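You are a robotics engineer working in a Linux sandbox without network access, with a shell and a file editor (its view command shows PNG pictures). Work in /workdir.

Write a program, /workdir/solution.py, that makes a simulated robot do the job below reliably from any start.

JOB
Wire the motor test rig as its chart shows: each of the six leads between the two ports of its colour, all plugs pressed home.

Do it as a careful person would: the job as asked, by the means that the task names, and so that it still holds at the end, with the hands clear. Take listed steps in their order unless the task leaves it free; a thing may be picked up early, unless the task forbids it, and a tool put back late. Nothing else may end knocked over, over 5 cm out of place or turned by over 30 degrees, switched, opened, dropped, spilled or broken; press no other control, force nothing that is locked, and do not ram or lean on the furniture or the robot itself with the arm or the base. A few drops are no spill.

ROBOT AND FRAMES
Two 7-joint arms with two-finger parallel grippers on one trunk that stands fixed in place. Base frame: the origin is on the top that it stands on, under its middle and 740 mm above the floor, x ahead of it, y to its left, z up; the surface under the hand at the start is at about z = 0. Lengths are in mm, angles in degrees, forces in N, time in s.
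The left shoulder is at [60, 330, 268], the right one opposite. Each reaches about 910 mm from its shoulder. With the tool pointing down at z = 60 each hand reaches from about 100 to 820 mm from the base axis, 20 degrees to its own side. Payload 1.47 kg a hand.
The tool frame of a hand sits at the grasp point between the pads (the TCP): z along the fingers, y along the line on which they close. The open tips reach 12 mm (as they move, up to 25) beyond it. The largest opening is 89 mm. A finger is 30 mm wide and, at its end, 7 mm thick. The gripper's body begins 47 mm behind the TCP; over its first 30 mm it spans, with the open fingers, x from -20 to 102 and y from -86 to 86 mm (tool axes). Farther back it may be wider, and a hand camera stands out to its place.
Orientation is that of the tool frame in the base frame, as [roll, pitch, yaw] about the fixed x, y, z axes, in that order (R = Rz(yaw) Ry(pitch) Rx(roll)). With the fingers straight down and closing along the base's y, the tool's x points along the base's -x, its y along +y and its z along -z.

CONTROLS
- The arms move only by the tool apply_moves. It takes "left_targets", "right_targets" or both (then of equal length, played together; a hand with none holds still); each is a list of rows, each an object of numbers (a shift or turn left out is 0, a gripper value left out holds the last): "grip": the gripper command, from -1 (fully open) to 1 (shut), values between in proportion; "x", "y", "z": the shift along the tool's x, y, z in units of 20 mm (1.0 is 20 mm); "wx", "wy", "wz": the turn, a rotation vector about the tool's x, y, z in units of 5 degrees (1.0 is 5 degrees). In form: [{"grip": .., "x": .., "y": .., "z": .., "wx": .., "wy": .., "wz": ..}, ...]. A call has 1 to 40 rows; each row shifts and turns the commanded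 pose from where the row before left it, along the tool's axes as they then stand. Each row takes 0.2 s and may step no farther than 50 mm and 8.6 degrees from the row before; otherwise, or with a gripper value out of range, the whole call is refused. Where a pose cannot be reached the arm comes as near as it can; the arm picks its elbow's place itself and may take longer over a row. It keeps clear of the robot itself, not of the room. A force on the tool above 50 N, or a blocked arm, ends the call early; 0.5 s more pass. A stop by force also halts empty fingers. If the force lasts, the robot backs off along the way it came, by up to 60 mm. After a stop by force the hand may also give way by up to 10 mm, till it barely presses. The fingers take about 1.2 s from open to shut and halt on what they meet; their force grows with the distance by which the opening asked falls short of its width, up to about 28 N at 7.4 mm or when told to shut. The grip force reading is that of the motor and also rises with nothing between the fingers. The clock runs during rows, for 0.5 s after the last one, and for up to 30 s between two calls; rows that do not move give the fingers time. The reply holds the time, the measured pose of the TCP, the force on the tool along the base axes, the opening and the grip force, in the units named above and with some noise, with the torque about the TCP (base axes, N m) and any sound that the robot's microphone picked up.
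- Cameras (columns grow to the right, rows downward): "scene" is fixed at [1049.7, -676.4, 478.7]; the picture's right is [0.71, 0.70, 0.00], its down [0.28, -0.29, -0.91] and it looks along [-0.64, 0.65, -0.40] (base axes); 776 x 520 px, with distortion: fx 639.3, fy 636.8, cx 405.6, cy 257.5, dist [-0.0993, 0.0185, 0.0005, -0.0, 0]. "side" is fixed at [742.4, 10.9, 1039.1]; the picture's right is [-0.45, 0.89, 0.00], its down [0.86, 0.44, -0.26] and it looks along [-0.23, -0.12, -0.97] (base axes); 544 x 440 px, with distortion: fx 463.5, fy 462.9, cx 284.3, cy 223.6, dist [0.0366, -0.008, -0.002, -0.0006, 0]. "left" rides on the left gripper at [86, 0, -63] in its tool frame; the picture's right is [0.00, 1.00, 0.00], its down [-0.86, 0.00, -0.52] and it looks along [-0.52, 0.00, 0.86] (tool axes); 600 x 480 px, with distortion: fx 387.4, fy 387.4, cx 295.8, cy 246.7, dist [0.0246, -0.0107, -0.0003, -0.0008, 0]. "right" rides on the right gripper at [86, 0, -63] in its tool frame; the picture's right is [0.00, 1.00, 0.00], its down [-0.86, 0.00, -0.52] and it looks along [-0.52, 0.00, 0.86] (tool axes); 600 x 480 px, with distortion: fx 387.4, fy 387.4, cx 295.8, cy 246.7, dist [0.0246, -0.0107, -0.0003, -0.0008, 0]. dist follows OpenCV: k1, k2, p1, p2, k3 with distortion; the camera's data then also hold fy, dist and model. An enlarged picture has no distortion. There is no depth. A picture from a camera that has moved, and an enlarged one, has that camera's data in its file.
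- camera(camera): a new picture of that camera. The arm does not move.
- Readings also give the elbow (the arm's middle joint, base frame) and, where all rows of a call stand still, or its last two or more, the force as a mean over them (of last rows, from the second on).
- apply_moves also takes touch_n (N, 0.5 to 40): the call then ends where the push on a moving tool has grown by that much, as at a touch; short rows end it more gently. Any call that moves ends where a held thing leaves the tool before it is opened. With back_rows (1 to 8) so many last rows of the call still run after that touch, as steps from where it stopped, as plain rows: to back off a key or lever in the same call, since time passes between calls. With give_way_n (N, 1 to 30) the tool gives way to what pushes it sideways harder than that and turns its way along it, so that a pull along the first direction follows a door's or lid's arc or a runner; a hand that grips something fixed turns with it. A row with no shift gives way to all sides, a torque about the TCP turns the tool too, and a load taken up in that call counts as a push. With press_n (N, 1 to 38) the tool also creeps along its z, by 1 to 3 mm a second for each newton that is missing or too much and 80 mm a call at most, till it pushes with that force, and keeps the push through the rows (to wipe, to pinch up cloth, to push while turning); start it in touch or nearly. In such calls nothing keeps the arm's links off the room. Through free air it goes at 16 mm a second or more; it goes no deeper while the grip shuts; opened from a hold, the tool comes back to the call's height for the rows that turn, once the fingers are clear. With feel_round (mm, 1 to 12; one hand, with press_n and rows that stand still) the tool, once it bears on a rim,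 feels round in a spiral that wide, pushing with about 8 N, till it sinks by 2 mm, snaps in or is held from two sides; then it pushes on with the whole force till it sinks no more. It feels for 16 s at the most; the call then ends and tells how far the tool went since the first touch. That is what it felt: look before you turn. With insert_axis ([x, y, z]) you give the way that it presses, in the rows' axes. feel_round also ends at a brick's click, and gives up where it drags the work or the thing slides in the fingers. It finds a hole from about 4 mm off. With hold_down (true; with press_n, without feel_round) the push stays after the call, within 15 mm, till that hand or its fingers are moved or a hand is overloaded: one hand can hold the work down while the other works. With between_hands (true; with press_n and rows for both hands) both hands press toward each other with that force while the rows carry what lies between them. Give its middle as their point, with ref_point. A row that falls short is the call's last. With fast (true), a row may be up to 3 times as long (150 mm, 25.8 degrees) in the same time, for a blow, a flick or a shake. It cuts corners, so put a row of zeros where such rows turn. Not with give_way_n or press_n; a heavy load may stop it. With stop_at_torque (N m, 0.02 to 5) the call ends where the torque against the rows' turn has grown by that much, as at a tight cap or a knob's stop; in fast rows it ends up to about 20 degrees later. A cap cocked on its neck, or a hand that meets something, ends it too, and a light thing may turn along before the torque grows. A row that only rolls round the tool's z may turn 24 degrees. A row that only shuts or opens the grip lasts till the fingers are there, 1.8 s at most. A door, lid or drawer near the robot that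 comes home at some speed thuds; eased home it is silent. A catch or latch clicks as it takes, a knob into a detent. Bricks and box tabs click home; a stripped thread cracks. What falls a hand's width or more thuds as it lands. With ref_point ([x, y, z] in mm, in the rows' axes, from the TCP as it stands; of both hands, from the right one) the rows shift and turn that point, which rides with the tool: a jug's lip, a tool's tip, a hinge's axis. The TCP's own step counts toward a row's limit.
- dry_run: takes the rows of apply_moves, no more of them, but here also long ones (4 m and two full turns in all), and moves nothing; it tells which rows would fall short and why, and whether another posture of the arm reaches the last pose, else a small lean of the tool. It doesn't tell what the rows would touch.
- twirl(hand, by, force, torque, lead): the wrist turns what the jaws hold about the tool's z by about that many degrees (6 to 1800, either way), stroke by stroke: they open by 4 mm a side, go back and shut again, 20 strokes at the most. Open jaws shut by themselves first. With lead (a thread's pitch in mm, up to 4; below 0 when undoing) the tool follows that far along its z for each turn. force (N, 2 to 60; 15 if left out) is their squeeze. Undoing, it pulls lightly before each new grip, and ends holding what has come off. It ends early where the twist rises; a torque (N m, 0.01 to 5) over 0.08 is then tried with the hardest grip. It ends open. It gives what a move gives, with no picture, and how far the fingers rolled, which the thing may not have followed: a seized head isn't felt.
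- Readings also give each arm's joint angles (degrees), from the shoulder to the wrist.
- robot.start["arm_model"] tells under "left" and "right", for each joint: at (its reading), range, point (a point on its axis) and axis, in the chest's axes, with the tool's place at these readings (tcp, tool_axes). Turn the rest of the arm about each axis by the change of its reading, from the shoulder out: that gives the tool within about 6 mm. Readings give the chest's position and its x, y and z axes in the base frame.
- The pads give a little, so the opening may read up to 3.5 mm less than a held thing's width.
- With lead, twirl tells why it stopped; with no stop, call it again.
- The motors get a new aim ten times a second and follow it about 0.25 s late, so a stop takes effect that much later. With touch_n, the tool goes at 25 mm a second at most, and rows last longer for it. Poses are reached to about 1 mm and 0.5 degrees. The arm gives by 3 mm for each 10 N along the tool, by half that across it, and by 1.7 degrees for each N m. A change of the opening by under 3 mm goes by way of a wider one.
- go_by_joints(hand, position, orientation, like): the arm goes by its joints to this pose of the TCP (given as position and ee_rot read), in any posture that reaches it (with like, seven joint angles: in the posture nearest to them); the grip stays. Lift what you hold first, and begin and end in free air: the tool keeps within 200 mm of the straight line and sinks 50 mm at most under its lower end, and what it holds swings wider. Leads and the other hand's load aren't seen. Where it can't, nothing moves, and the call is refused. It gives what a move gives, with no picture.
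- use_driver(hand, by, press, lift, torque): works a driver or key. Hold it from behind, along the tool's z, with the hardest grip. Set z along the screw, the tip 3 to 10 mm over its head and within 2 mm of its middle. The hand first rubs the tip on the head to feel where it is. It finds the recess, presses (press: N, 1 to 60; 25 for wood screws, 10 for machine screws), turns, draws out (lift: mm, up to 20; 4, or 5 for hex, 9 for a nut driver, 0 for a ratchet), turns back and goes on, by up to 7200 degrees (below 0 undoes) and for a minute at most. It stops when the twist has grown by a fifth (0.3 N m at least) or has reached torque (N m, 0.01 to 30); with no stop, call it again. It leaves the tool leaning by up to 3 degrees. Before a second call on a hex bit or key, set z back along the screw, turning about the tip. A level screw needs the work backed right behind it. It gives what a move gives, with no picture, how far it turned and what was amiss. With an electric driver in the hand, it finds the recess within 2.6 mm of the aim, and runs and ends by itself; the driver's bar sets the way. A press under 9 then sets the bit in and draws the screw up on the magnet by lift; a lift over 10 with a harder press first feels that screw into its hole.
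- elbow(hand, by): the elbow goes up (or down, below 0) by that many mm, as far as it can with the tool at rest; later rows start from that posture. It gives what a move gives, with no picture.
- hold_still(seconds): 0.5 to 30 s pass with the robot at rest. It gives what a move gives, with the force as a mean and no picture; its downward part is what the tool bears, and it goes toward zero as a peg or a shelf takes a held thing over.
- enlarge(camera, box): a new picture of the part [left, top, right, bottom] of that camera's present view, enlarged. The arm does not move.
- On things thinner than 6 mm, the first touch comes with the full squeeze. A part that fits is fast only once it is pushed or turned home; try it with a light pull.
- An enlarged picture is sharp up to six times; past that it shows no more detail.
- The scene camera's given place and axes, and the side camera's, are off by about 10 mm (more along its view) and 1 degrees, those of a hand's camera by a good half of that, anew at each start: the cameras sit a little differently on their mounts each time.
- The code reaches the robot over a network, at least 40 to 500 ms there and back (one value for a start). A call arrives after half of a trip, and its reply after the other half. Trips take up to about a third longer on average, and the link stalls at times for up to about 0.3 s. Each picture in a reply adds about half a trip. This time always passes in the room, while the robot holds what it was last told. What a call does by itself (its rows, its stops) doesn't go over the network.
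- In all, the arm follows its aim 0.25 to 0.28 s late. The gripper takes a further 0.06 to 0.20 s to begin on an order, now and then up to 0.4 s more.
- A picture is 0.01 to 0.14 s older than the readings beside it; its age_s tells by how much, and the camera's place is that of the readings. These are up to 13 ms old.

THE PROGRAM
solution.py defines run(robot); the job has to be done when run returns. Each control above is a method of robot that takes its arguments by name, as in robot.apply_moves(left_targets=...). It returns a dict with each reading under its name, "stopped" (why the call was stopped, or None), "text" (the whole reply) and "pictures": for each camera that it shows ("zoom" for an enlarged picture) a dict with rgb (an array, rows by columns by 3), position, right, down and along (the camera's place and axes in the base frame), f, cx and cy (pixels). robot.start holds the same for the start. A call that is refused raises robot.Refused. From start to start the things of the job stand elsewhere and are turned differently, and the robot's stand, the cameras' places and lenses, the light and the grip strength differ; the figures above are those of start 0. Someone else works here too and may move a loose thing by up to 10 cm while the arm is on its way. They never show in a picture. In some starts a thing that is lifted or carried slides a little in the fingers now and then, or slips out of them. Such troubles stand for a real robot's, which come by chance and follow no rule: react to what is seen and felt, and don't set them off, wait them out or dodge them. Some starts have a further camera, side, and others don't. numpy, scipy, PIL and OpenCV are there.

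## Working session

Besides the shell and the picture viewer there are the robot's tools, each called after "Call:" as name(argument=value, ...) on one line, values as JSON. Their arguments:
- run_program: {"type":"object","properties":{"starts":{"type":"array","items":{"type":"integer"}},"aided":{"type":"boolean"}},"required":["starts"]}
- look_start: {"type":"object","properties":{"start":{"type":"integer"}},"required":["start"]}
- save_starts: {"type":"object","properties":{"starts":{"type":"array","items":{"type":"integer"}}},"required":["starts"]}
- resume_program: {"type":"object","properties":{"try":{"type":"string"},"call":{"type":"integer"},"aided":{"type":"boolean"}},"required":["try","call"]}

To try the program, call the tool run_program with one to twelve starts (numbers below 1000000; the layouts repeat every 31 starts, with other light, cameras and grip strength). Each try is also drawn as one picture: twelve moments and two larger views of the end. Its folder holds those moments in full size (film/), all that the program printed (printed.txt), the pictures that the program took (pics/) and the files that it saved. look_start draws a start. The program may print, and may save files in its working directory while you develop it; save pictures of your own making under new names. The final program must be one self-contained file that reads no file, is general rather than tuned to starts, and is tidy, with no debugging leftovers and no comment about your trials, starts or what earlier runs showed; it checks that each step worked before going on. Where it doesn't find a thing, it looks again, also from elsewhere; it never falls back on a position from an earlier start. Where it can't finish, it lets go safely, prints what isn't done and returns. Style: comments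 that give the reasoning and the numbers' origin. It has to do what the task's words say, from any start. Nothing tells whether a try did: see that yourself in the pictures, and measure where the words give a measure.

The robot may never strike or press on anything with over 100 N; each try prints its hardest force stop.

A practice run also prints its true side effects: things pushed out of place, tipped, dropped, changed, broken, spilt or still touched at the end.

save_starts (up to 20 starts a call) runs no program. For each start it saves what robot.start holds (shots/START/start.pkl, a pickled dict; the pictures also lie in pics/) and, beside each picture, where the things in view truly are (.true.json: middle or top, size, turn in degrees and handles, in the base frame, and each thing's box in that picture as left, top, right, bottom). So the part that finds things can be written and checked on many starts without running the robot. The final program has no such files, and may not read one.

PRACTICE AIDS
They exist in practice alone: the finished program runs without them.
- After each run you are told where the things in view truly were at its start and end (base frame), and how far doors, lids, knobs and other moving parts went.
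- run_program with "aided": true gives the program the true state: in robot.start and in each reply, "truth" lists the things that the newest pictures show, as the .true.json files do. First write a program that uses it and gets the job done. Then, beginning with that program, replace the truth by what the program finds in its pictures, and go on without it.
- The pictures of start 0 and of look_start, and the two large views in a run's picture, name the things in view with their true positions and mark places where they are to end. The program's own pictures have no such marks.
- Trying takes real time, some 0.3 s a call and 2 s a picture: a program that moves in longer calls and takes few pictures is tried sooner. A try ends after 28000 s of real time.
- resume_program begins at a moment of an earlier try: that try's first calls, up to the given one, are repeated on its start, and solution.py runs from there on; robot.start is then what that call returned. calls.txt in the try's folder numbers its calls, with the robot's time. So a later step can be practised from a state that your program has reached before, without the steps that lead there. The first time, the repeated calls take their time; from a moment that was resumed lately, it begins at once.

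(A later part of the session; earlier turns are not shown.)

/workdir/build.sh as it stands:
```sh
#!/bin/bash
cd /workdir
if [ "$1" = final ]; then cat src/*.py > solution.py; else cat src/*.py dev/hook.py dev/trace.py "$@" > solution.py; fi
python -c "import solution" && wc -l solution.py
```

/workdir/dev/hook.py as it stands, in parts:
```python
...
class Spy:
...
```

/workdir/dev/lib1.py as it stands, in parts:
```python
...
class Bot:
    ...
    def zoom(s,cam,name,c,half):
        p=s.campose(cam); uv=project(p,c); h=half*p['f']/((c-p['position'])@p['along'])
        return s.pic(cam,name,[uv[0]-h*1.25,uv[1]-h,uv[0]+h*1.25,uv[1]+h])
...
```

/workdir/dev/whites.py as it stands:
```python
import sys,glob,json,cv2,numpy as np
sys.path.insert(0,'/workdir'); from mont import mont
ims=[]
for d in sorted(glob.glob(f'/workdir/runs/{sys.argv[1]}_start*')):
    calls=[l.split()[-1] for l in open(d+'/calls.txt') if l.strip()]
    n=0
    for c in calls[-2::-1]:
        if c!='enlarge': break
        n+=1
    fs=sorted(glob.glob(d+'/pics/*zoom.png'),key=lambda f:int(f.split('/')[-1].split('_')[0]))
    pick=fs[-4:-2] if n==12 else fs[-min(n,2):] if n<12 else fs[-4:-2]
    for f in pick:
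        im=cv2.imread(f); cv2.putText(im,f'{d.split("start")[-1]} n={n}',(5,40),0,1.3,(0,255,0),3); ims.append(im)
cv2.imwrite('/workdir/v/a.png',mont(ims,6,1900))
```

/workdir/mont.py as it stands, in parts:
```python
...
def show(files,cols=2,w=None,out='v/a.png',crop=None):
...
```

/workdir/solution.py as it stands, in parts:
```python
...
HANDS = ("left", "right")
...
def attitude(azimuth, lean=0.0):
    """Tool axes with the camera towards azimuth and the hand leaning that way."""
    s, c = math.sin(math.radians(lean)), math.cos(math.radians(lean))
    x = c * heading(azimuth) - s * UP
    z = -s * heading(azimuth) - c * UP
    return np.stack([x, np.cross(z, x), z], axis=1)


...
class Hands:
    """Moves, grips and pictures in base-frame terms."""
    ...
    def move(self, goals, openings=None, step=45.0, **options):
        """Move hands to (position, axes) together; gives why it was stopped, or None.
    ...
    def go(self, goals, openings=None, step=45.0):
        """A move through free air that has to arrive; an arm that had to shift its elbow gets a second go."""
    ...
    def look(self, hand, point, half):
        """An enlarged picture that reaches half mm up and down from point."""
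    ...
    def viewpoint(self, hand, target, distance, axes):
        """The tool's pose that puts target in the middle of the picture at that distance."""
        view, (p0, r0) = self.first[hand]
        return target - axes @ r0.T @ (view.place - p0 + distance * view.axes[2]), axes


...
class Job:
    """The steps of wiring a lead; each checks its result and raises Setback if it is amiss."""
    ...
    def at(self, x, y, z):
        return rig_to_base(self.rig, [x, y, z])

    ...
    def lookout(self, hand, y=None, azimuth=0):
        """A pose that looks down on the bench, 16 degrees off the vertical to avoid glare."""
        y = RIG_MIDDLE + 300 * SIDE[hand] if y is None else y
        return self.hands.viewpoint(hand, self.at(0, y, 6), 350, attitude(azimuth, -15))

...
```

```bash
cd /workdir && cat mont.py && python3 dev/whites.py 024 && tail -75 runs/024_start1034/calls.txt | cut -c1-100 | awk '{printf "%s | ", $0} END{print ""}'
```

```text
import pickle,numpy as np,cv2,sys
def mont(ims,cols,w=None):
    h0=max(i.shape[0] for i in ims); w0=max(i.shape[1] for i in ims)
    rows=(len(ims)+cols-1)//cols
    M=np.zeros((rows*h0,cols*w0,3),np.uint8)
    for k,i in enumerate(ims):
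        r,c=divmod(k,cols); M[r*h0:r*h0+i.shape[0],c*w0:c*w0+i.shape[1]]=i
    if w: M=cv2.resize(M,(w,int(M.shape[0]*w/M.shape[1])),interpolation=cv2.INTER_AREA)
    return M
if __name__=='__main__':
    for name,rng in (('a',range(1,10)),('b',range(10,19))):
        ims=[]
        for s in rng:
            d=pickle.load(open(f'shots/{s}/start.pkl','rb'))
            im=d['pictures']['scene']['rgb'][:,:,::-1].copy()
            cv2.putText(im,str(s),(10,30),0,1,(0,255,0),2); ims.append(im)
        cv2.imwrite(f'v/scene_{name}.png',mont(ims,3,2000))
def show(files,cols=2,w=None,out='v/a.png',crop=None):
    ims=[]
    for f in files:
        if f.endswith('.pkl'): im=pickle.load(open(f,'rb'))['rgb'][:,:,::-1].copy()
        else: im=cv2.imread(f)
        if crop: im=im[crop[1]:crop[3],crop[0]:crop[2]].copy()
        cv2.putText(im,f.split('/')[-1][:-4],(5,16),0,0.5,(0,255,0),1); ims.append(im)
    cv2.imwrite('/workdir/'+out,mont(ims,cols,w))
522 957.9 s enlarge | 523 961.6 s apply_moves | 524 961.9 s enlarge | 525 962.3 s enlarge | 526 967.8 s apply_moves | 527 969.4 s apply_moves | 528 973.2 s apply_moves | 529 974.1 s apply_moves | 530 975.1 s apply_moves | 531 976.1 s apply_moves | 532 977.7 s apply_moves | 533 979.9 s apply_moves | 534 981.1 s hold_still | 535 982.1 s apply_moves | 536 984.3 s apply_moves | 537 985.5 s apply_moves | 538 986.5 s apply_moves | 539 988.0 s apply_moves | 540 989.8 s hold_still | 541 991.0 s apply_moves | 542 995.1 s apply_moves | 543 995.4 s enlarge | 544 995.8 s enlarge | 545 996.2 s enlarge | 546 996.7 s enlarge | 547 997.1 s enlarge | 548 997.5 s enlarge | 549 997.9 s enlarge | 550 998.3 s enlarge | 551 998.7 s enlarge | 552 999.1 s enlarge | 553 999.5 s enlarge | 554 999.9 s enlarge | 555 1000.3 s enlarge | 556 1000.7 s enlarge | 557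 1003.7 s apply_moves | 558 1004.0 s enlarge | 559 1007.7 s apply_moves | 560 1007.9 s enlarge | 561 1008.3 s enlarge | 562 1013.8 s apply_moves | 563 1015.4 s apply_moves | 564 1019.2 s apply_moves | 565 1020.1 s apply_moves | 566 1021.5 s apply_moves | 567 1023.7 s apply_moves | 568 1024.9 s hold_still | 569 1025.9 s apply_moves | 570 1027.9 s apply_moves | 571 1029.0 s apply_moves | 572 1030.0 s apply_moves | 573 1031.6 s apply_moves | 574 1033.3 s hold_still | 575 1034.5 s apply_moves | 576 1038.6 s apply_moves | 577 1038.9 s enlarge | 578 1039.4 s enlarge | 579 1039.8 s enlarge | 580 1040.2 s enlarge | 581 1040.6 s enlarge | 582 1041.0 s enlarge | 583 1041.3 s enlarge | 584 1041.7 s enlarge | 585 1042.1 s enlarge | 586 1042.5 s enlarge | 587 1042.9 s enlarge | 588 1043.2 s enlarge | 589 1043.6 s enlarge | 590 1044.1 s enlarge | 591 1047.0 s apply_moves | 592 1047.2 s enlarge | 593 1050.9 s apply_moves | 594 1051.2 s enlarge | 595 1051.6 s enlarge | 596 1057.1 s apply_moves | 
```

View /workdir/runs/024_start1034/film.png

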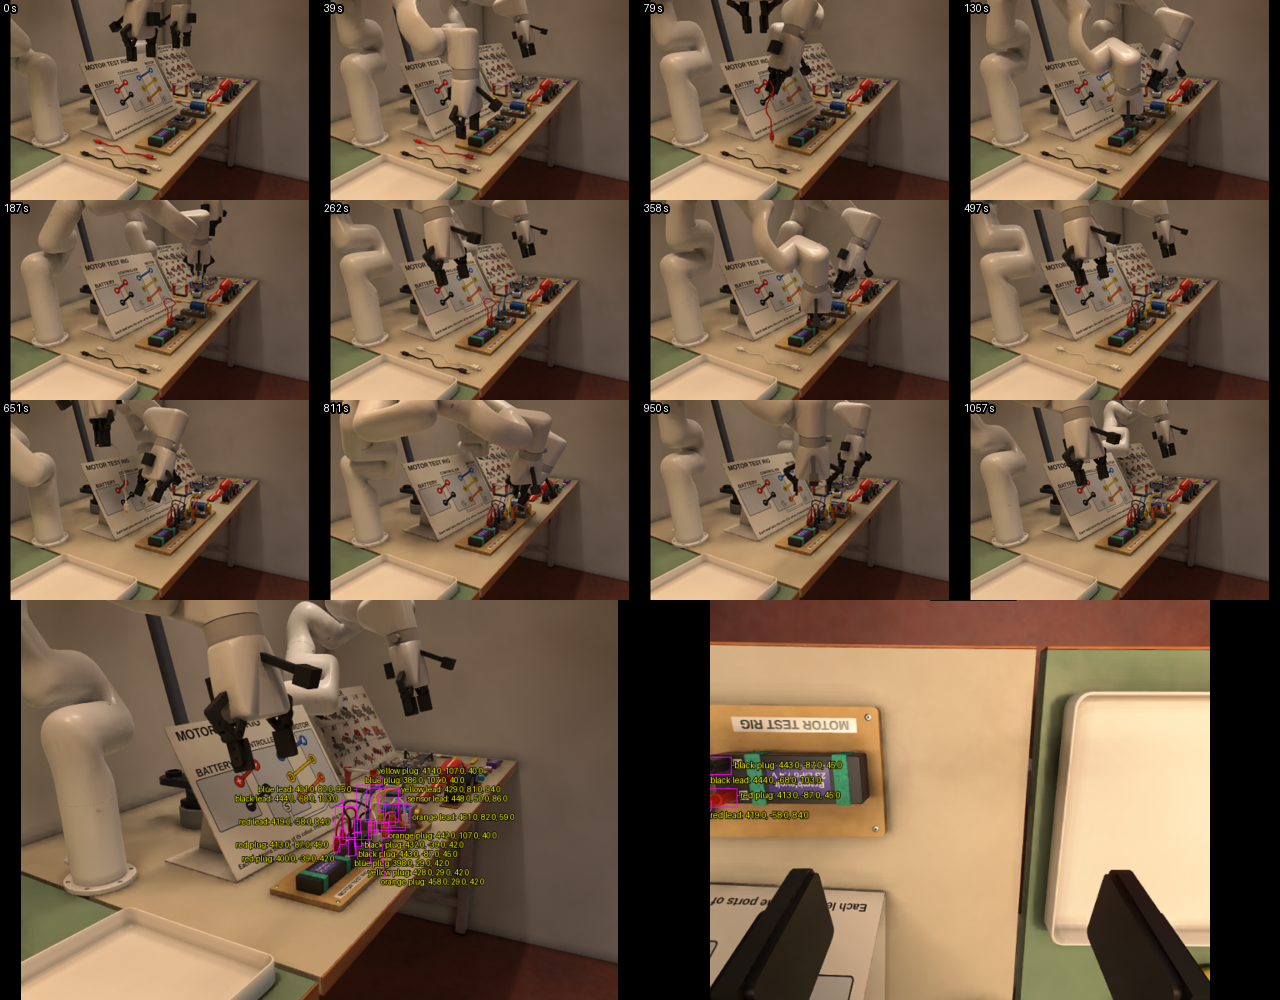

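```bash
cd /workdir && ls runs/024_start1034/pics | grep zoom.png | sort -n | tail -20 | tr '\n' ' '; python3 - <<'E'
import glob,sys
sys.path.insert(0,'/workdir')
from mont import show
fs=sorted(glob.glob('/workdir/runs/024_start1034/pics/*zoom.png'),key=lambda f:int(f.split('/')[-1].split('_')[0]))
show(fs[-9:],3,1500,'v/b.png')
E
```

```text
615_zoom.png 617_zoom.png 618_zoom.png 634_zoom.png 635_zoom.png 636_zoom.png 637_zoom.png 638_zoom.png 639_zoom.png 640_zoom.png 641_zoom.png 642_zoom.png 643_zoom.png 644_zoom.png 645_zoom.png 646_zoom.png 647_zoom.png 649_zoom.png 651_zoom.png 652_zoom.png 
```

View /workdir/v/b.png

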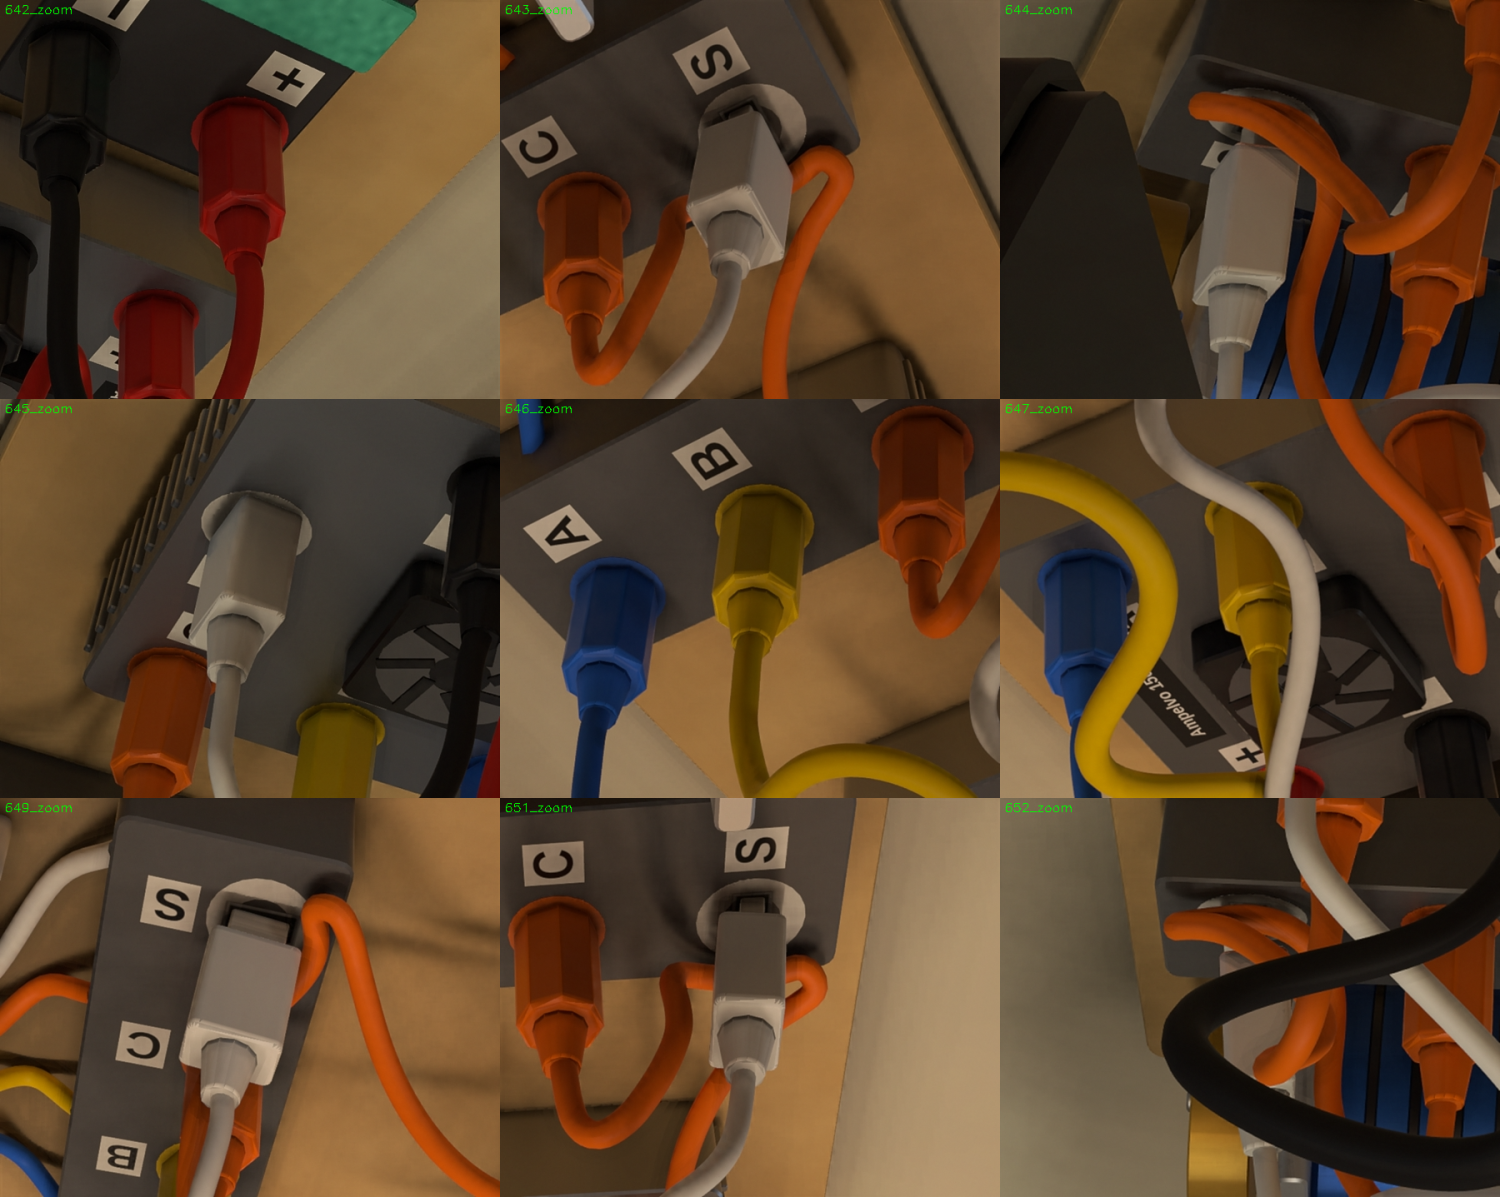

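View /workdir/v/a.png

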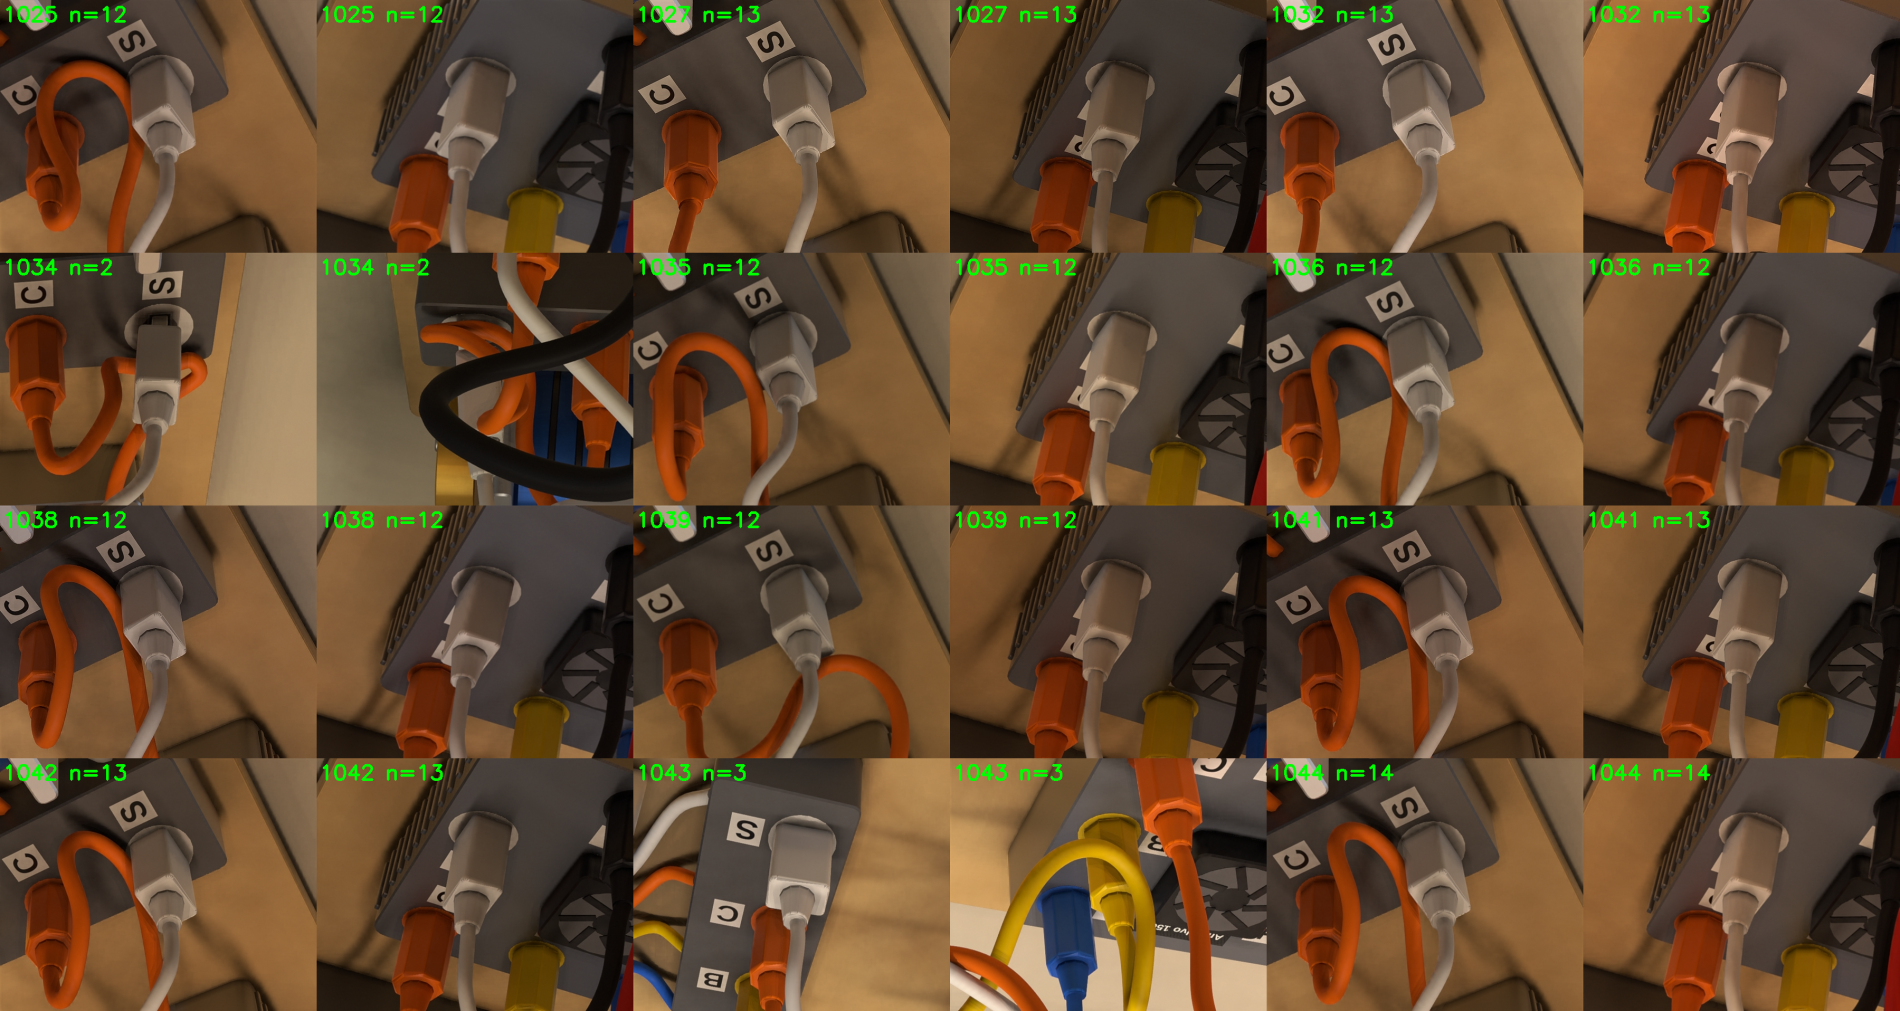

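```bash
cd /workdir && for f in dev/few.py dev/hook.py dev/trace.py dev/force.py dev/dropw.py dev/x_press.py dev/env.py dev/first_white.py; do echo "#### $f"; cat $f; done
```

```text
#### dev/few.py
MAX_SETBACKS=7
_r2=run
def run(robot):
    _r2(robot)
    for i in range(0): print('.'*70)
_att=Job.attempt
def _a(J,c,step,*a):
    def st(*x):
        try: step(*x)
        except (ValueError,IndexError,ZeroDivisionError,cv2.error):
            import traceback; print('TRACE',traceback.format_exc()); raise
    _att(J,c,st,*a)
Job.attempt=_a
_wrapm('inspect'); _wrapm('seen_home'); _wrapm('press_again',True)
for _n in ('tug','look_down_on','cable_grip','way_into_the_open'): _wrapm(_n)
_gr=Hands.grip
def _g2(H,h,o):
    r=_gr(H,h,o)
    if _sys._getframe(1).f_code.co_name=='tug': print('   tug grip',r,H.pose(h)[0].round(1),round(bearing(H.pose(h)[1][:,0])))
    return r
Hands.grip=_g2
#### dev/hook.py


import pickle as _pk
class Spy:
    def __init__(s,robot): s.r=robot; s.start=robot.start; s.Refused=robot.Refused; s.truth=robot.start.get('truth'); s.n=0; s.t=0
    def __getattr__(s,name):
        f=getattr(s.r,name)
        def g(**k):
            r=f(**k); s.n+=1
            if 'truth' in r: s.truth=r['truth']
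            s.t=r.get('time',s.t)
            if r.get('stopped') or r.get('heard'): print('   #',s.n,s.t,name,r.get('heard'),(r.get('stopped') or '')[:75])
            return r
        return g
def _keep(H,view,hand,tag):
    v=copy.copy(view); d=dict(v.__dict__); d['rgb']=cv2.imencode('.png',v.rgb)[1]
    _pk.dump(dict(view=d,hand=hand,truth=H.robot.truth,pose={h:H.pose(h) for h in HANDS},width={h:H.width(h) for h in HANDS},errors=H.errors,t=H.robot.t),open(f'k{H.robot.n:04d}_{tag}_{hand}.pkl','wb'))
    return view
import sys as _sys
_look,_raw=Hands.look,Hands.raw_look
Hands.look=lambda H,hand,point,half:_keep(H,_look(H,hand,point,half),hand,_sys._getframe(1).f_code.co_name.strip('<>'))
Hands.raw_look=lambda H,hand:_keep(H,_raw(H,hand),hand,'raw')
np.set_printoptions(suppress=True,precision=2,linewidth=200)
#### dev/trace.py


def _fmt(x):
    if isinstance(x,Plug): return f'P({x.face.round(1)} pin{x.axes[:,2].round(2)} w{bearing(x.axes[:,0]):.0f} s{x.score:.2f})'
    if isinstance(x,Find): return x.hand+_fmt(x.plug)
    if isinstance(x,list): return '['+', '.join(map(_fmt,x))+']'
    if isinstance(x,(Shape,Hang)): return ''
    return str(x.round(1) if isinstance(x,np.ndarray) else x)
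def _wrapm(name,pre=False):
    f=getattr(Job,name)
    def g(J,*a,**k):
        H=J.hands
        if pre: print(f'>> {H.robot.n} {H.robot.t} {name}',*map(_fmt,a),'elb',*[int(H.reading[h+'_elbow'][2]) for h in HANDS],flush=True)
        r=f(J,*a,**k)
        if not pre:
            x=''
            if name=='measure': p=J.held[a[1]].plug; x=f'inhand {(p.face-GRIP_FACE).round(1)} {(p.axes[:,2]-GRIP_PIN).round(2)}'
            if name=='enter': x=round(J.height_over_home(*a),1),H.force(a[1])
            if name=='close_on': x=H.width(a[0])
            if name=='straddle': x=(H.pose(a[0])[0]-UP*FINGER_TIP).round(1),H.width(a[0])
            print(f'   {H.robot.n} {name}',*map(_fmt,a),'->',_fmt(r),x,flush=True)
        return r
    setattr(Job,name,g)
for _n in ('pick','hand_over','plug_in','unplug','drop_end','put_down','grip_standing'): _wrapm(_n,True)
for _n in ('spot','present','measure','close_on','straddle','enter','press_home'): _wrapm(_n)
_leave=Job.leave
def _lv(J,c,h):
    p=J.held_plug(h); print('   SEATED',c,h,(p.face-J.socket(c,h)).round(1),J.hands.force(h),J.hands.robot.t); _leave(J,c,h)
Job.leave=_lv
_send=Hands.send; _low={h:999 for h in HANDS}
def _sd(H,*a,**k):
    r=_send(H,*a,**k)
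    for h in HANDS: _low[h]=min(_low[h],H.reading[h+'_elbow'][2])
    return r
Hands.send=_sd
_run=run
def run(robot):
    R=Spy(robot); _run(R); R.camera(camera='scene'); print('lowest elbows',_low,'time',R.t)
_survey=survey
def survey(H):
    rig=_survey(H); print('RIG',rig,H.errors); _pk.dump((rig,H.errors),open('rig.pkl','wb')); return rig

_go=Hands.go
def _g(H,goals,*a,**k):
    try: _go(H,goals,*a,**k)
    except Setback:
        for h,g in goals.items(): print('   GO FAIL',h,g[0].round(0),'off',(H.pose(h)[0]-g[0]).round(1),turn_of(H.pose(h)[1].T@g[1]).round(1),H.reading[h+'_joint angles'])
        raise
Hands.go=_g
#### dev/force.py
# forces rarely used paths: only some leads, white given up once (so it lies in a heap), white rear plug
_ins=Job.inspect; _cnt=[0]
def _i2(J):
    d=_ins(J); _cnt[0]+=1
    return sorted(set(d)|{('white','left'),('red','left')}&J.home) if _cnt[0]==2 else d
Job.inspect=_i2
_pi=Job.plug_in; _given=set()
def _p2(J,c,h):
    if c in ('white','black') and c not in _given:
        _given.add(c); print('   FORCED GIVE UP'); J.setbacks=99; return
    _pi(J,c,h)
Job.plug_in=_p2
#### dev/dropw.py
# practice only: wires a few leads and opens the fingers once on each, to exercise the recovery from a lost lead
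_sh=Job.still_holding; _st={'c':None,'n':0,'at':{}}
_w=Job.wire
def _w2(J,c):
    if c not in ('white',): return
    _st['c'],_st['n']=c,0
    if c not in _st['at']:
        r=np.random.default_rng(int(abs(J.rig[0]*1000+J.rig[1]*777))%10007+len(c)+ord(c[0]))
        _st['at'][c]=int(r.integers(2,3))
    _w(J,c)
Job.wire=_w2
def _sh2(J,*hs):
    _st['n']+=1
    if _st['n']==_st['at'].get(_st['c']):
        _st['at'][_st['c']]=-1
        print('   FORCED LOSS',_st['c'],hs,J.hands.pose(hs[0])[0].round())
        J.hands.grip(hs[0],20); J.hands.wait(0.5); J.hands.grip(hs[0],0)
    _sh(J,*hs)
Job.still_holding=_sh2
def _wa(J):
    for c in SOCKETS: J.wire(c)
Job.wire_all=_wa

Job.report=lambda J:print('\n'*70,'RESULT',sorted(J.home))
#### dev/x_press.py

def run(robot):
    R=Spy(robot); H=Hands(R); h='left'
    H.wait(1); f0=np.array(H.reading[h+'_force']); print('f0',f0,H.pose(h)[0],H.width(h),H.reading[h+'_grip_force'])
    def tr():
        R.camera(camera='left'); return [(t['centre'],t['tilt']) for t in R.truth if t['name']=='black plug' and t['centre'][2]<90]
    p0,A=H.aim[h]
    for d in [3,5,7,9,11,12,13,14,15,16,17,18,19,20,21,22,23,24]:
        H.move({h:(p0-UP*d,A)}); H.aim[h]=(p0-UP*d,A); H.wait(0.5)
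        print(d,(H.pose(h)[0]-p0).round(1),(np.array(H.reading[h+'_force'])-f0).round(1),H.reading[h+'_ft_torque'],tr() if d>12 else '')
#### dev/env.py
import sys,glob,pickle,time,os
sys.path.insert(0,'/workdir/dev'); sys.path.insert(0,'/workdir')
for _f in sorted(glob.glob('/workdir/src/[0-4]*.py')): exec(compile(open(_f).read(),_f,'exec'))
from kk import load,showk
from mont import mont
np.set_printoptions(suppress=True,precision=2,linewidth=200)
def fingers(pose,w):
    p,R=pose
    return [p+np.array([[x,s*y,z] for z in (FINGER_TIP,-30) for x in (-15,15) for y in (w/2,w/2+8)])@R.T for s in (1,-1)]
def kview(d,covers=(),err=None):
    v=View(d['pic'])
    if err is None: v.place,v.axes=d['place'],d['axes']; v.focal=d.get('focal',v.focal)
    else: v=v.corrected(err)
    v.covers=covers; return v
def tplugs(d,col):
    out=[]
    for t in d['truth']:
        if t['name']==col+' plug':
            A=turn(UP*t['yaw'])@turn([t['tilt'],0,0])@np.diag([1.,-1,-1]); out.append(Plug(np.array(t['centre'])+A[:,2]*7.5,A))
    return out
def draw(view,shape,plugs,cols=((0,255,0),(255,0,255),(0,255,255)),label=''):
    im=view.rgb[:,:,::-1].copy()
    for i,pl in enumerate(plugs):
        pts,_,_=outline(shape,pl,view.place,view.covers)
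        for u,v in view.project(pl.face+pts@pl.axes.T): cv2.circle(im,(int(round(u)),int(round(v))),1,cols[min(i,len(cols)-1)],-1)
    cv2.putText(im,label,(5,20),0,0.6,(0,255,0),2)
    return im
def ang(a,b): return math.degrees(math.acos(np.clip(a@b,-1,1)))
def nload(f):
    d=pickle.load(open(f,'rb')); v=View.__new__(View); v.__dict__.update(d['view']); v.rgb=cv2.imdecode(v.rgb,1); d['v']=v; return d
def shown(files,cols=4,w=2000,out='/workdir/v/a.png'):
    ims=[]
    for f in files:
        im=nload(f)['v'].rgb[:,:,::-1].copy(); cv2.putText(im,f.split('/')[-2][4:]+' '+f.split('/')[-1][:-4],(5,20),0,0.6,(0,255,0),2); ims.append(im)
    cv2.imwrite(out,mont(ims,cols,w))
#### dev/first_white.py
_S=dict(SOCKETS)
def run(robot):
    R=Spy(robot); H=Hands(R); J=Job(H,survey(H))
    for c in ('red','white'): J.wire(c)
    H.move({h:J.lookout(h) for h in HANDS}); R.camera(camera='scene'); print('lowest elbows',_low,'time',R.t)
MAX_SETBACKS=3
```

```bash
cd /workdir && head -5 runs/024_start1034/calls.txt; sed -n 380,522p runs/024_start1034/calls.txt | awk '{printf "%s %s %s| ", $1,$2,substr($4,1,4)} END{print ""}'; ls runs/024_start1034/pics | grep png | sort -n | awk -F_ '$1>400' | tr '\n' ' '; cat runs/024_start1034/pics/649_zoom.json
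```

```text
1 0.2 s camera
2 0.6 s camera
3 2.2 s apply_moves
4 6.5 s go_by_joints
5 10.8 s go_by_joints
380 625.9 appl| 381 626.8 appl| 382 630.6 appl| 383 636.9 appl| 384 638.2 appl| 385 638.5 enla| 386 640.2 appl| 387 641.4 hold| 388 641.7 enla| 389 651.4 appl| 390 651.7 enla| 391 660.7 appl| 392 662.5 appl| 393 663.5 appl| 394 665.0 appl| 395 666.2 appl| 396 667.6 appl| 397 668.8 appl| 398 672.0 appl| 399 673.3 appl| 400 673.6 enla| 401 675.3 appl| 402 676.5 hold| 403 676.8 enla| 404 686.3 appl| 405 686.6 enla| 406 699.4 appl| 407 699.6 enla| 408 713.6 appl| 409 715.0 appl| 410 715.2 enla| 411 716.9 appl| 412 718.2 hold| 413 718.4 enla| 414 726.9 appl| 415 727.1 enla| 416 738.7 appl| 417 739.0 enla| 418 751.2 hold| 419 753.1 appl| 420 755.5 appl| 421 756.9 appl| 422 757.1 enla| 423 758.9 appl| 424 761.1 hold| 425 761.4 enla| 426 769.6 appl| 427 769.9 enla| 428 778.2 appl| 429 780.0 appl| 430 781.0 appl| 431 782.8 appl| 432 787.5 appl| 433 789.4 appl| 434 789.7 enla| 435 790.1 enla| 436 792.0 appl| 437 792.9 appl| 438 794.5 appl| 439 798.4 appl| 440 800.2 appl| 441 801.4 hold| 442 802.4 appl| 443 804.2 appl| 444 805.5 appl| 445 806.5 appl| 446 808.0 appl| 447 810.6 appl| 448 810.8 enla| 449 811.2 enla| 450 820.0 appl| 451 821.1 appl| 452 822.9 hold| 453 824.9 appl| 454 826.4 appl| 455 830.6 appl| 456 832.5 appl| 457 836.4 go_b| 458 838.2 appl| 459 840.9 appl| 460 842.5 appl| 461 846.3 appl| 462 847.8 appl| 463 850.6 appl| 464 854.6 appl| 465 860.6 appl| 466 861.9 appl| 467 862.1 enla| 468 863.9 appl| 469 867.1 hold| 470 867.4 enla| 471 876.3 appl| 472 876.6 enla| 473 888.6 appl| 474 890.4 appl| 475 891.5 appl| 476 893.2 appl| 477 898.4 appl| 478 900.4 appl| 479 900.6 enla| 480 901.0 enla| 481 902.9 appl| 482 903.8 appl| 483 905.4 appl| 484 910.3 appl| 485 911.8 appl|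 486 913.0 hold| 487 914.0 appl| 488 916.2 appl| 489 917.5 appl| 490 918.5 appl| 491 920.0 appl| 492 922.6 appl| 493 922.8 enla| 494 923.2 enla| 495 925.1 appl| 496 926.1 appl| 497 927.0 appl| 498 928.0 appl| 499 929.6 appl| 500 937.9 appl| 501 940.2 appl| 502 941.5 hold| 503 942.5 appl| 504 944.1 appl| 505 945.4 appl| 506 947.0 appl| 507 949.6 appl| 508 949.9 enla| 509 950.3 enla| 510 950.7 enla| 511 951.1 enla| 512 951.5 enla| 513 951.9 enla| 514 952.3 enla| 515 952.7 enla| 516 953.1 enla| 517 953.5 enla| 518 953.9 enla| 519 954.3 enla| 520 954.7 enla| 521 957.7 appl| 522 957.9 enla| 
406_zoom.png 407_zoom.png 418_zoom.png 419_zoom.png 423_zoom.png 433_zoom.png 436_zoom.png 439_zoom.png 449_zoom.png 452_zoom.png 455_zoom.png 457_zoom.png 460_zoom.png 463_zoom.png 466_zoom.png 468_zoom.png 473_zoom.png 476_zoom.png 479_zoom.png 486_zoom.png 487_zoom.png 501_zoom.png 502_zoom.png 521_zoom.png 524_zoom.png 526_zoom.png 534_zoom.png 535_zoom.png 548_zoom.png 549_zoom.png 564_zoom.png 565_zoom.png 566_zoom.png 567_zoom.png 568_zoom.png 569_zoom.png 570_zoom.png 571_zoom.png 572_zoom.png 573_zoom.png 574_zoom.png 575_zoom.png 576_zoom.png 578_zoom.png 580_zoom.png 581_zoom.png 599_zoom.png 600_zoom.png 601_zoom.png 602_zoom.png 603_zoom.png 604_zoom.png 605_zoom.png 606_zoom.png 607_zoom.png 608_zoom.png 609_zoom.png 610_zoom.png 612_zoom.png 613_zoom.png 615_zoom.png 617_zoom.png 618_zoom.png 634_zoom.png 635_zoom.png 636_zoom.png 637_zoom.png 638_zoom.png 639_zoom.png 640_zoom.png 641_zoom.png 642_zoom.png 643_zoom.png 644_zoom.png 645_zoom.png 646_zoom.png 647_zoom.png 649_zoom.png 651_zoom.png 652_zoom.png {"position": [628.3, 127.2, 218.4], "right": [0.2566, -0.9665, 0.0009], "down": [-0.6048, -0.1599, 0.7801], "along": [-0.7538, -0.2006, -0.6257], "f": 1897.7, "cx": 479.6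, "cy": 589.6, "age_s": 0.042}
```

```bash
cd /workdir && python3 - <<'E'
import glob,sys
sys.path.insert(0,'/workdir')
from mont import show
p='/workdir/runs/024_start1034/pics/%d_zoom.png'
show([p%n for n in (486,487,501,502,534,535,548,549)],4,2000,'v/b.png')
E
```

```text
(no output)
```

View /workdir/v/b.png

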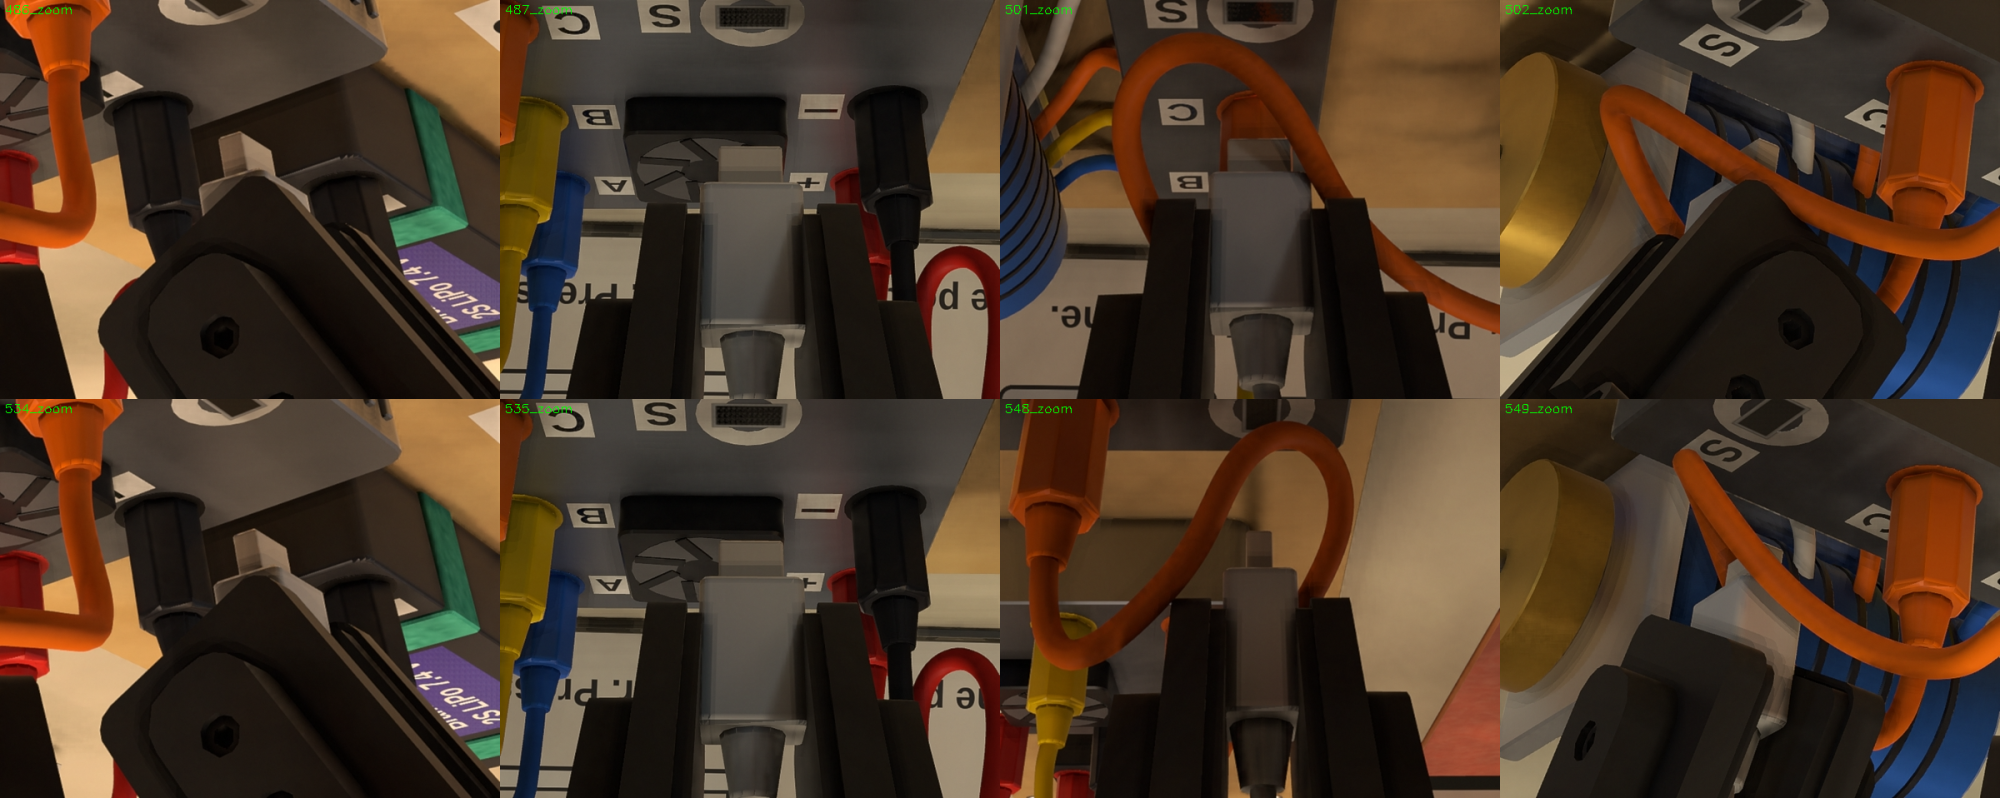

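```bash
cd /workdir && cp solution.py dev/final_b.py && sed -n 340,382p runs/024_start1034/calls.txt | awk '{printf "%s %s %s| ", $1,$2,substr($4,1,4)} END{print ""}'; cat > dev/x_arch.py <<'E'

def run(robot):
    R=Spy(robot); H=Hands(R); J=Job(H,np.array([398.,29.,0.]))
    mid=J.at(30,20,85)
    H.go({h:J.lookout(h) for h in HANDS})
    for h,az,lean,d in (('left',0,-25,330),('left',0,40,330),('left',80,45,330),('left',40,10,330)):
        H.move({h:H.viewpoint(h,mid,d,attitude(az,lean))})
        H.look(h,mid,130)
    H.go({h:J.lookout(h) for h in HANDS})
    R.camera(camera='scene')
E
./build.sh dev/few.py dev/x_arch.py
```

```text
340 564.1 appl| 341 565.0 appl| 342 566.8 appl| 343 569.4 appl| 344 571.3 appl| 345 571.6 enla| 346 572.0 enla| 347 573.7 appl| 348 574.7 appl| 349 575.7 appl| 350 577.2 appl| 351 579.8 appl| 352 581.0 hold| 353 582.0 appl| 354 583.6 appl| 355 584.8 appl| 356 585.7 appl| 357 587.3 appl| 358 588.9 appl| 359 589.1 enla| 360 589.5 enla| 361 591.2 appl| 362 592.8 appl| 363 595.4 appl| 364 596.6 hold| 365 597.6 appl| 366 599.2 appl| 367 600.4 appl| 368 601.3 appl| 369 602.9 appl| 370 607.6 appl| 371 607.9 enla| 372 609.0 enla| 373 612.0 appl| 374 616.3 appl| 375 616.6 enla| 376 619.7 appl| 377 620.7 appl| 378 623.5 appl| 379 624.5 appl| 380 625.9 appl| 381 626.8 appl| 382 630.6 appl| 
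1685 solution.py
```

Call:
resume_program(try="024_start1034", call=370)

```text
start 1034: the program ran to its end; ended at 628 s after 13 calls; force stops 0; side effects: none; picture: runs/025_start1034/film.png
truly, at the start (base frame, mm): red lead middle [338.0, -264.0, 3.0]; red plug middle [448.0, -266.0, 6.0], turned -91.0 degrees; red plug middle [228.0, -261.0, 6.0], turned 89.0 degrees; black lead middle [365.0, -344.0, 3.0]; black plug middle [475.0, -342.0, 6.0], turned -89.0 degrees; black plug middle [254.0, -347.0, 6.0], turned 91.0 degrees; blue lead middle [305.0, 260.0, 3.0]; blue plug middle [415.0, 250.0, 6.0], turned -95.0 degrees; blue plug middle [195.0, 270.0, 6.0], turned 85.0 degrees; yellow lead middle [315.0, 348.0, 3.0]; yellow plug middle [424.0, 330.0, 6.0], turned -99.0 degrees; yellow plug middle [206.0, 366.0, 6.0], turned 81.0 degrees; orange lead middle [373.0, 310.0, 3.0]; orange plug middle [482.0, 327.0, 6.0], turned -81.0 degrees; orange plug middle [264.0, 293.0, 6.0], turned 99.0 degrees; sensor lead middle [385.0, -304.0, 3.0]
truly, at the end (base frame, mm): red lead middle [419.0, -58.0, 84.0]; red plug middle [413.0, -87.0, 45.0], turned -156.0 degrees; red plug middle [400.0, -39.0, 42.0], turned 15.0 degrees; black lead middle [444.0, -68.0, 103.0]; black plug middle [443.0, -87.0, 45.0], turned -156.0 degrees; black plug middle [432.0, -39.0, 42.0], turned 15.0 degrees; blue lead middle [401.0, 80.0, 95.0]; blue plug middle [386.0, 107.0, 40.0], turned 61.0 degrees; blue plug middle [398.0, 29.0, 42.0], turned 163.0 degrees; yellow lead middle [429.0, 81.0, 95.0]; yellow plug middle [414.0, 107.0, 40.0], turned 62.0 degrees; yellow plug middle [428.0, 29.0, 42.0], turned 164.0 degrees; orange lead middle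 [458.0, 81.0, 95.0]; orange plug middle [442.0, 107.0, 40.0], turned 62.0 degrees; orange plug middle [458.0, 29.0, 42.0], turned 164.0 degrees; sensor lead middle [385.0, -304.0, 3.0]
```

```bash
cd /workdir && ./build.sh final && python3 - <<'E'
import glob,sys
sys.path.insert(0,'/workdir')
from mont import show
fs=sorted(glob.glob('/workdir/runs/025_start1034/pics/*zoom.png'),key=lambda f:int(f.split('/')[-1].split('_')[0]))
print(fs)
show(fs[-4:],2,1500,'v/b.png')
E
```

```text
1582 solution.py
['/workdir/runs/025_start1034/pics/423_zoom.png', '/workdir/runs/025_start1034/pics/426_zoom.png', '/workdir/runs/025_start1034/pics/428_zoom.png', '/workdir/runs/025_start1034/pics/430_zoom.png']
```

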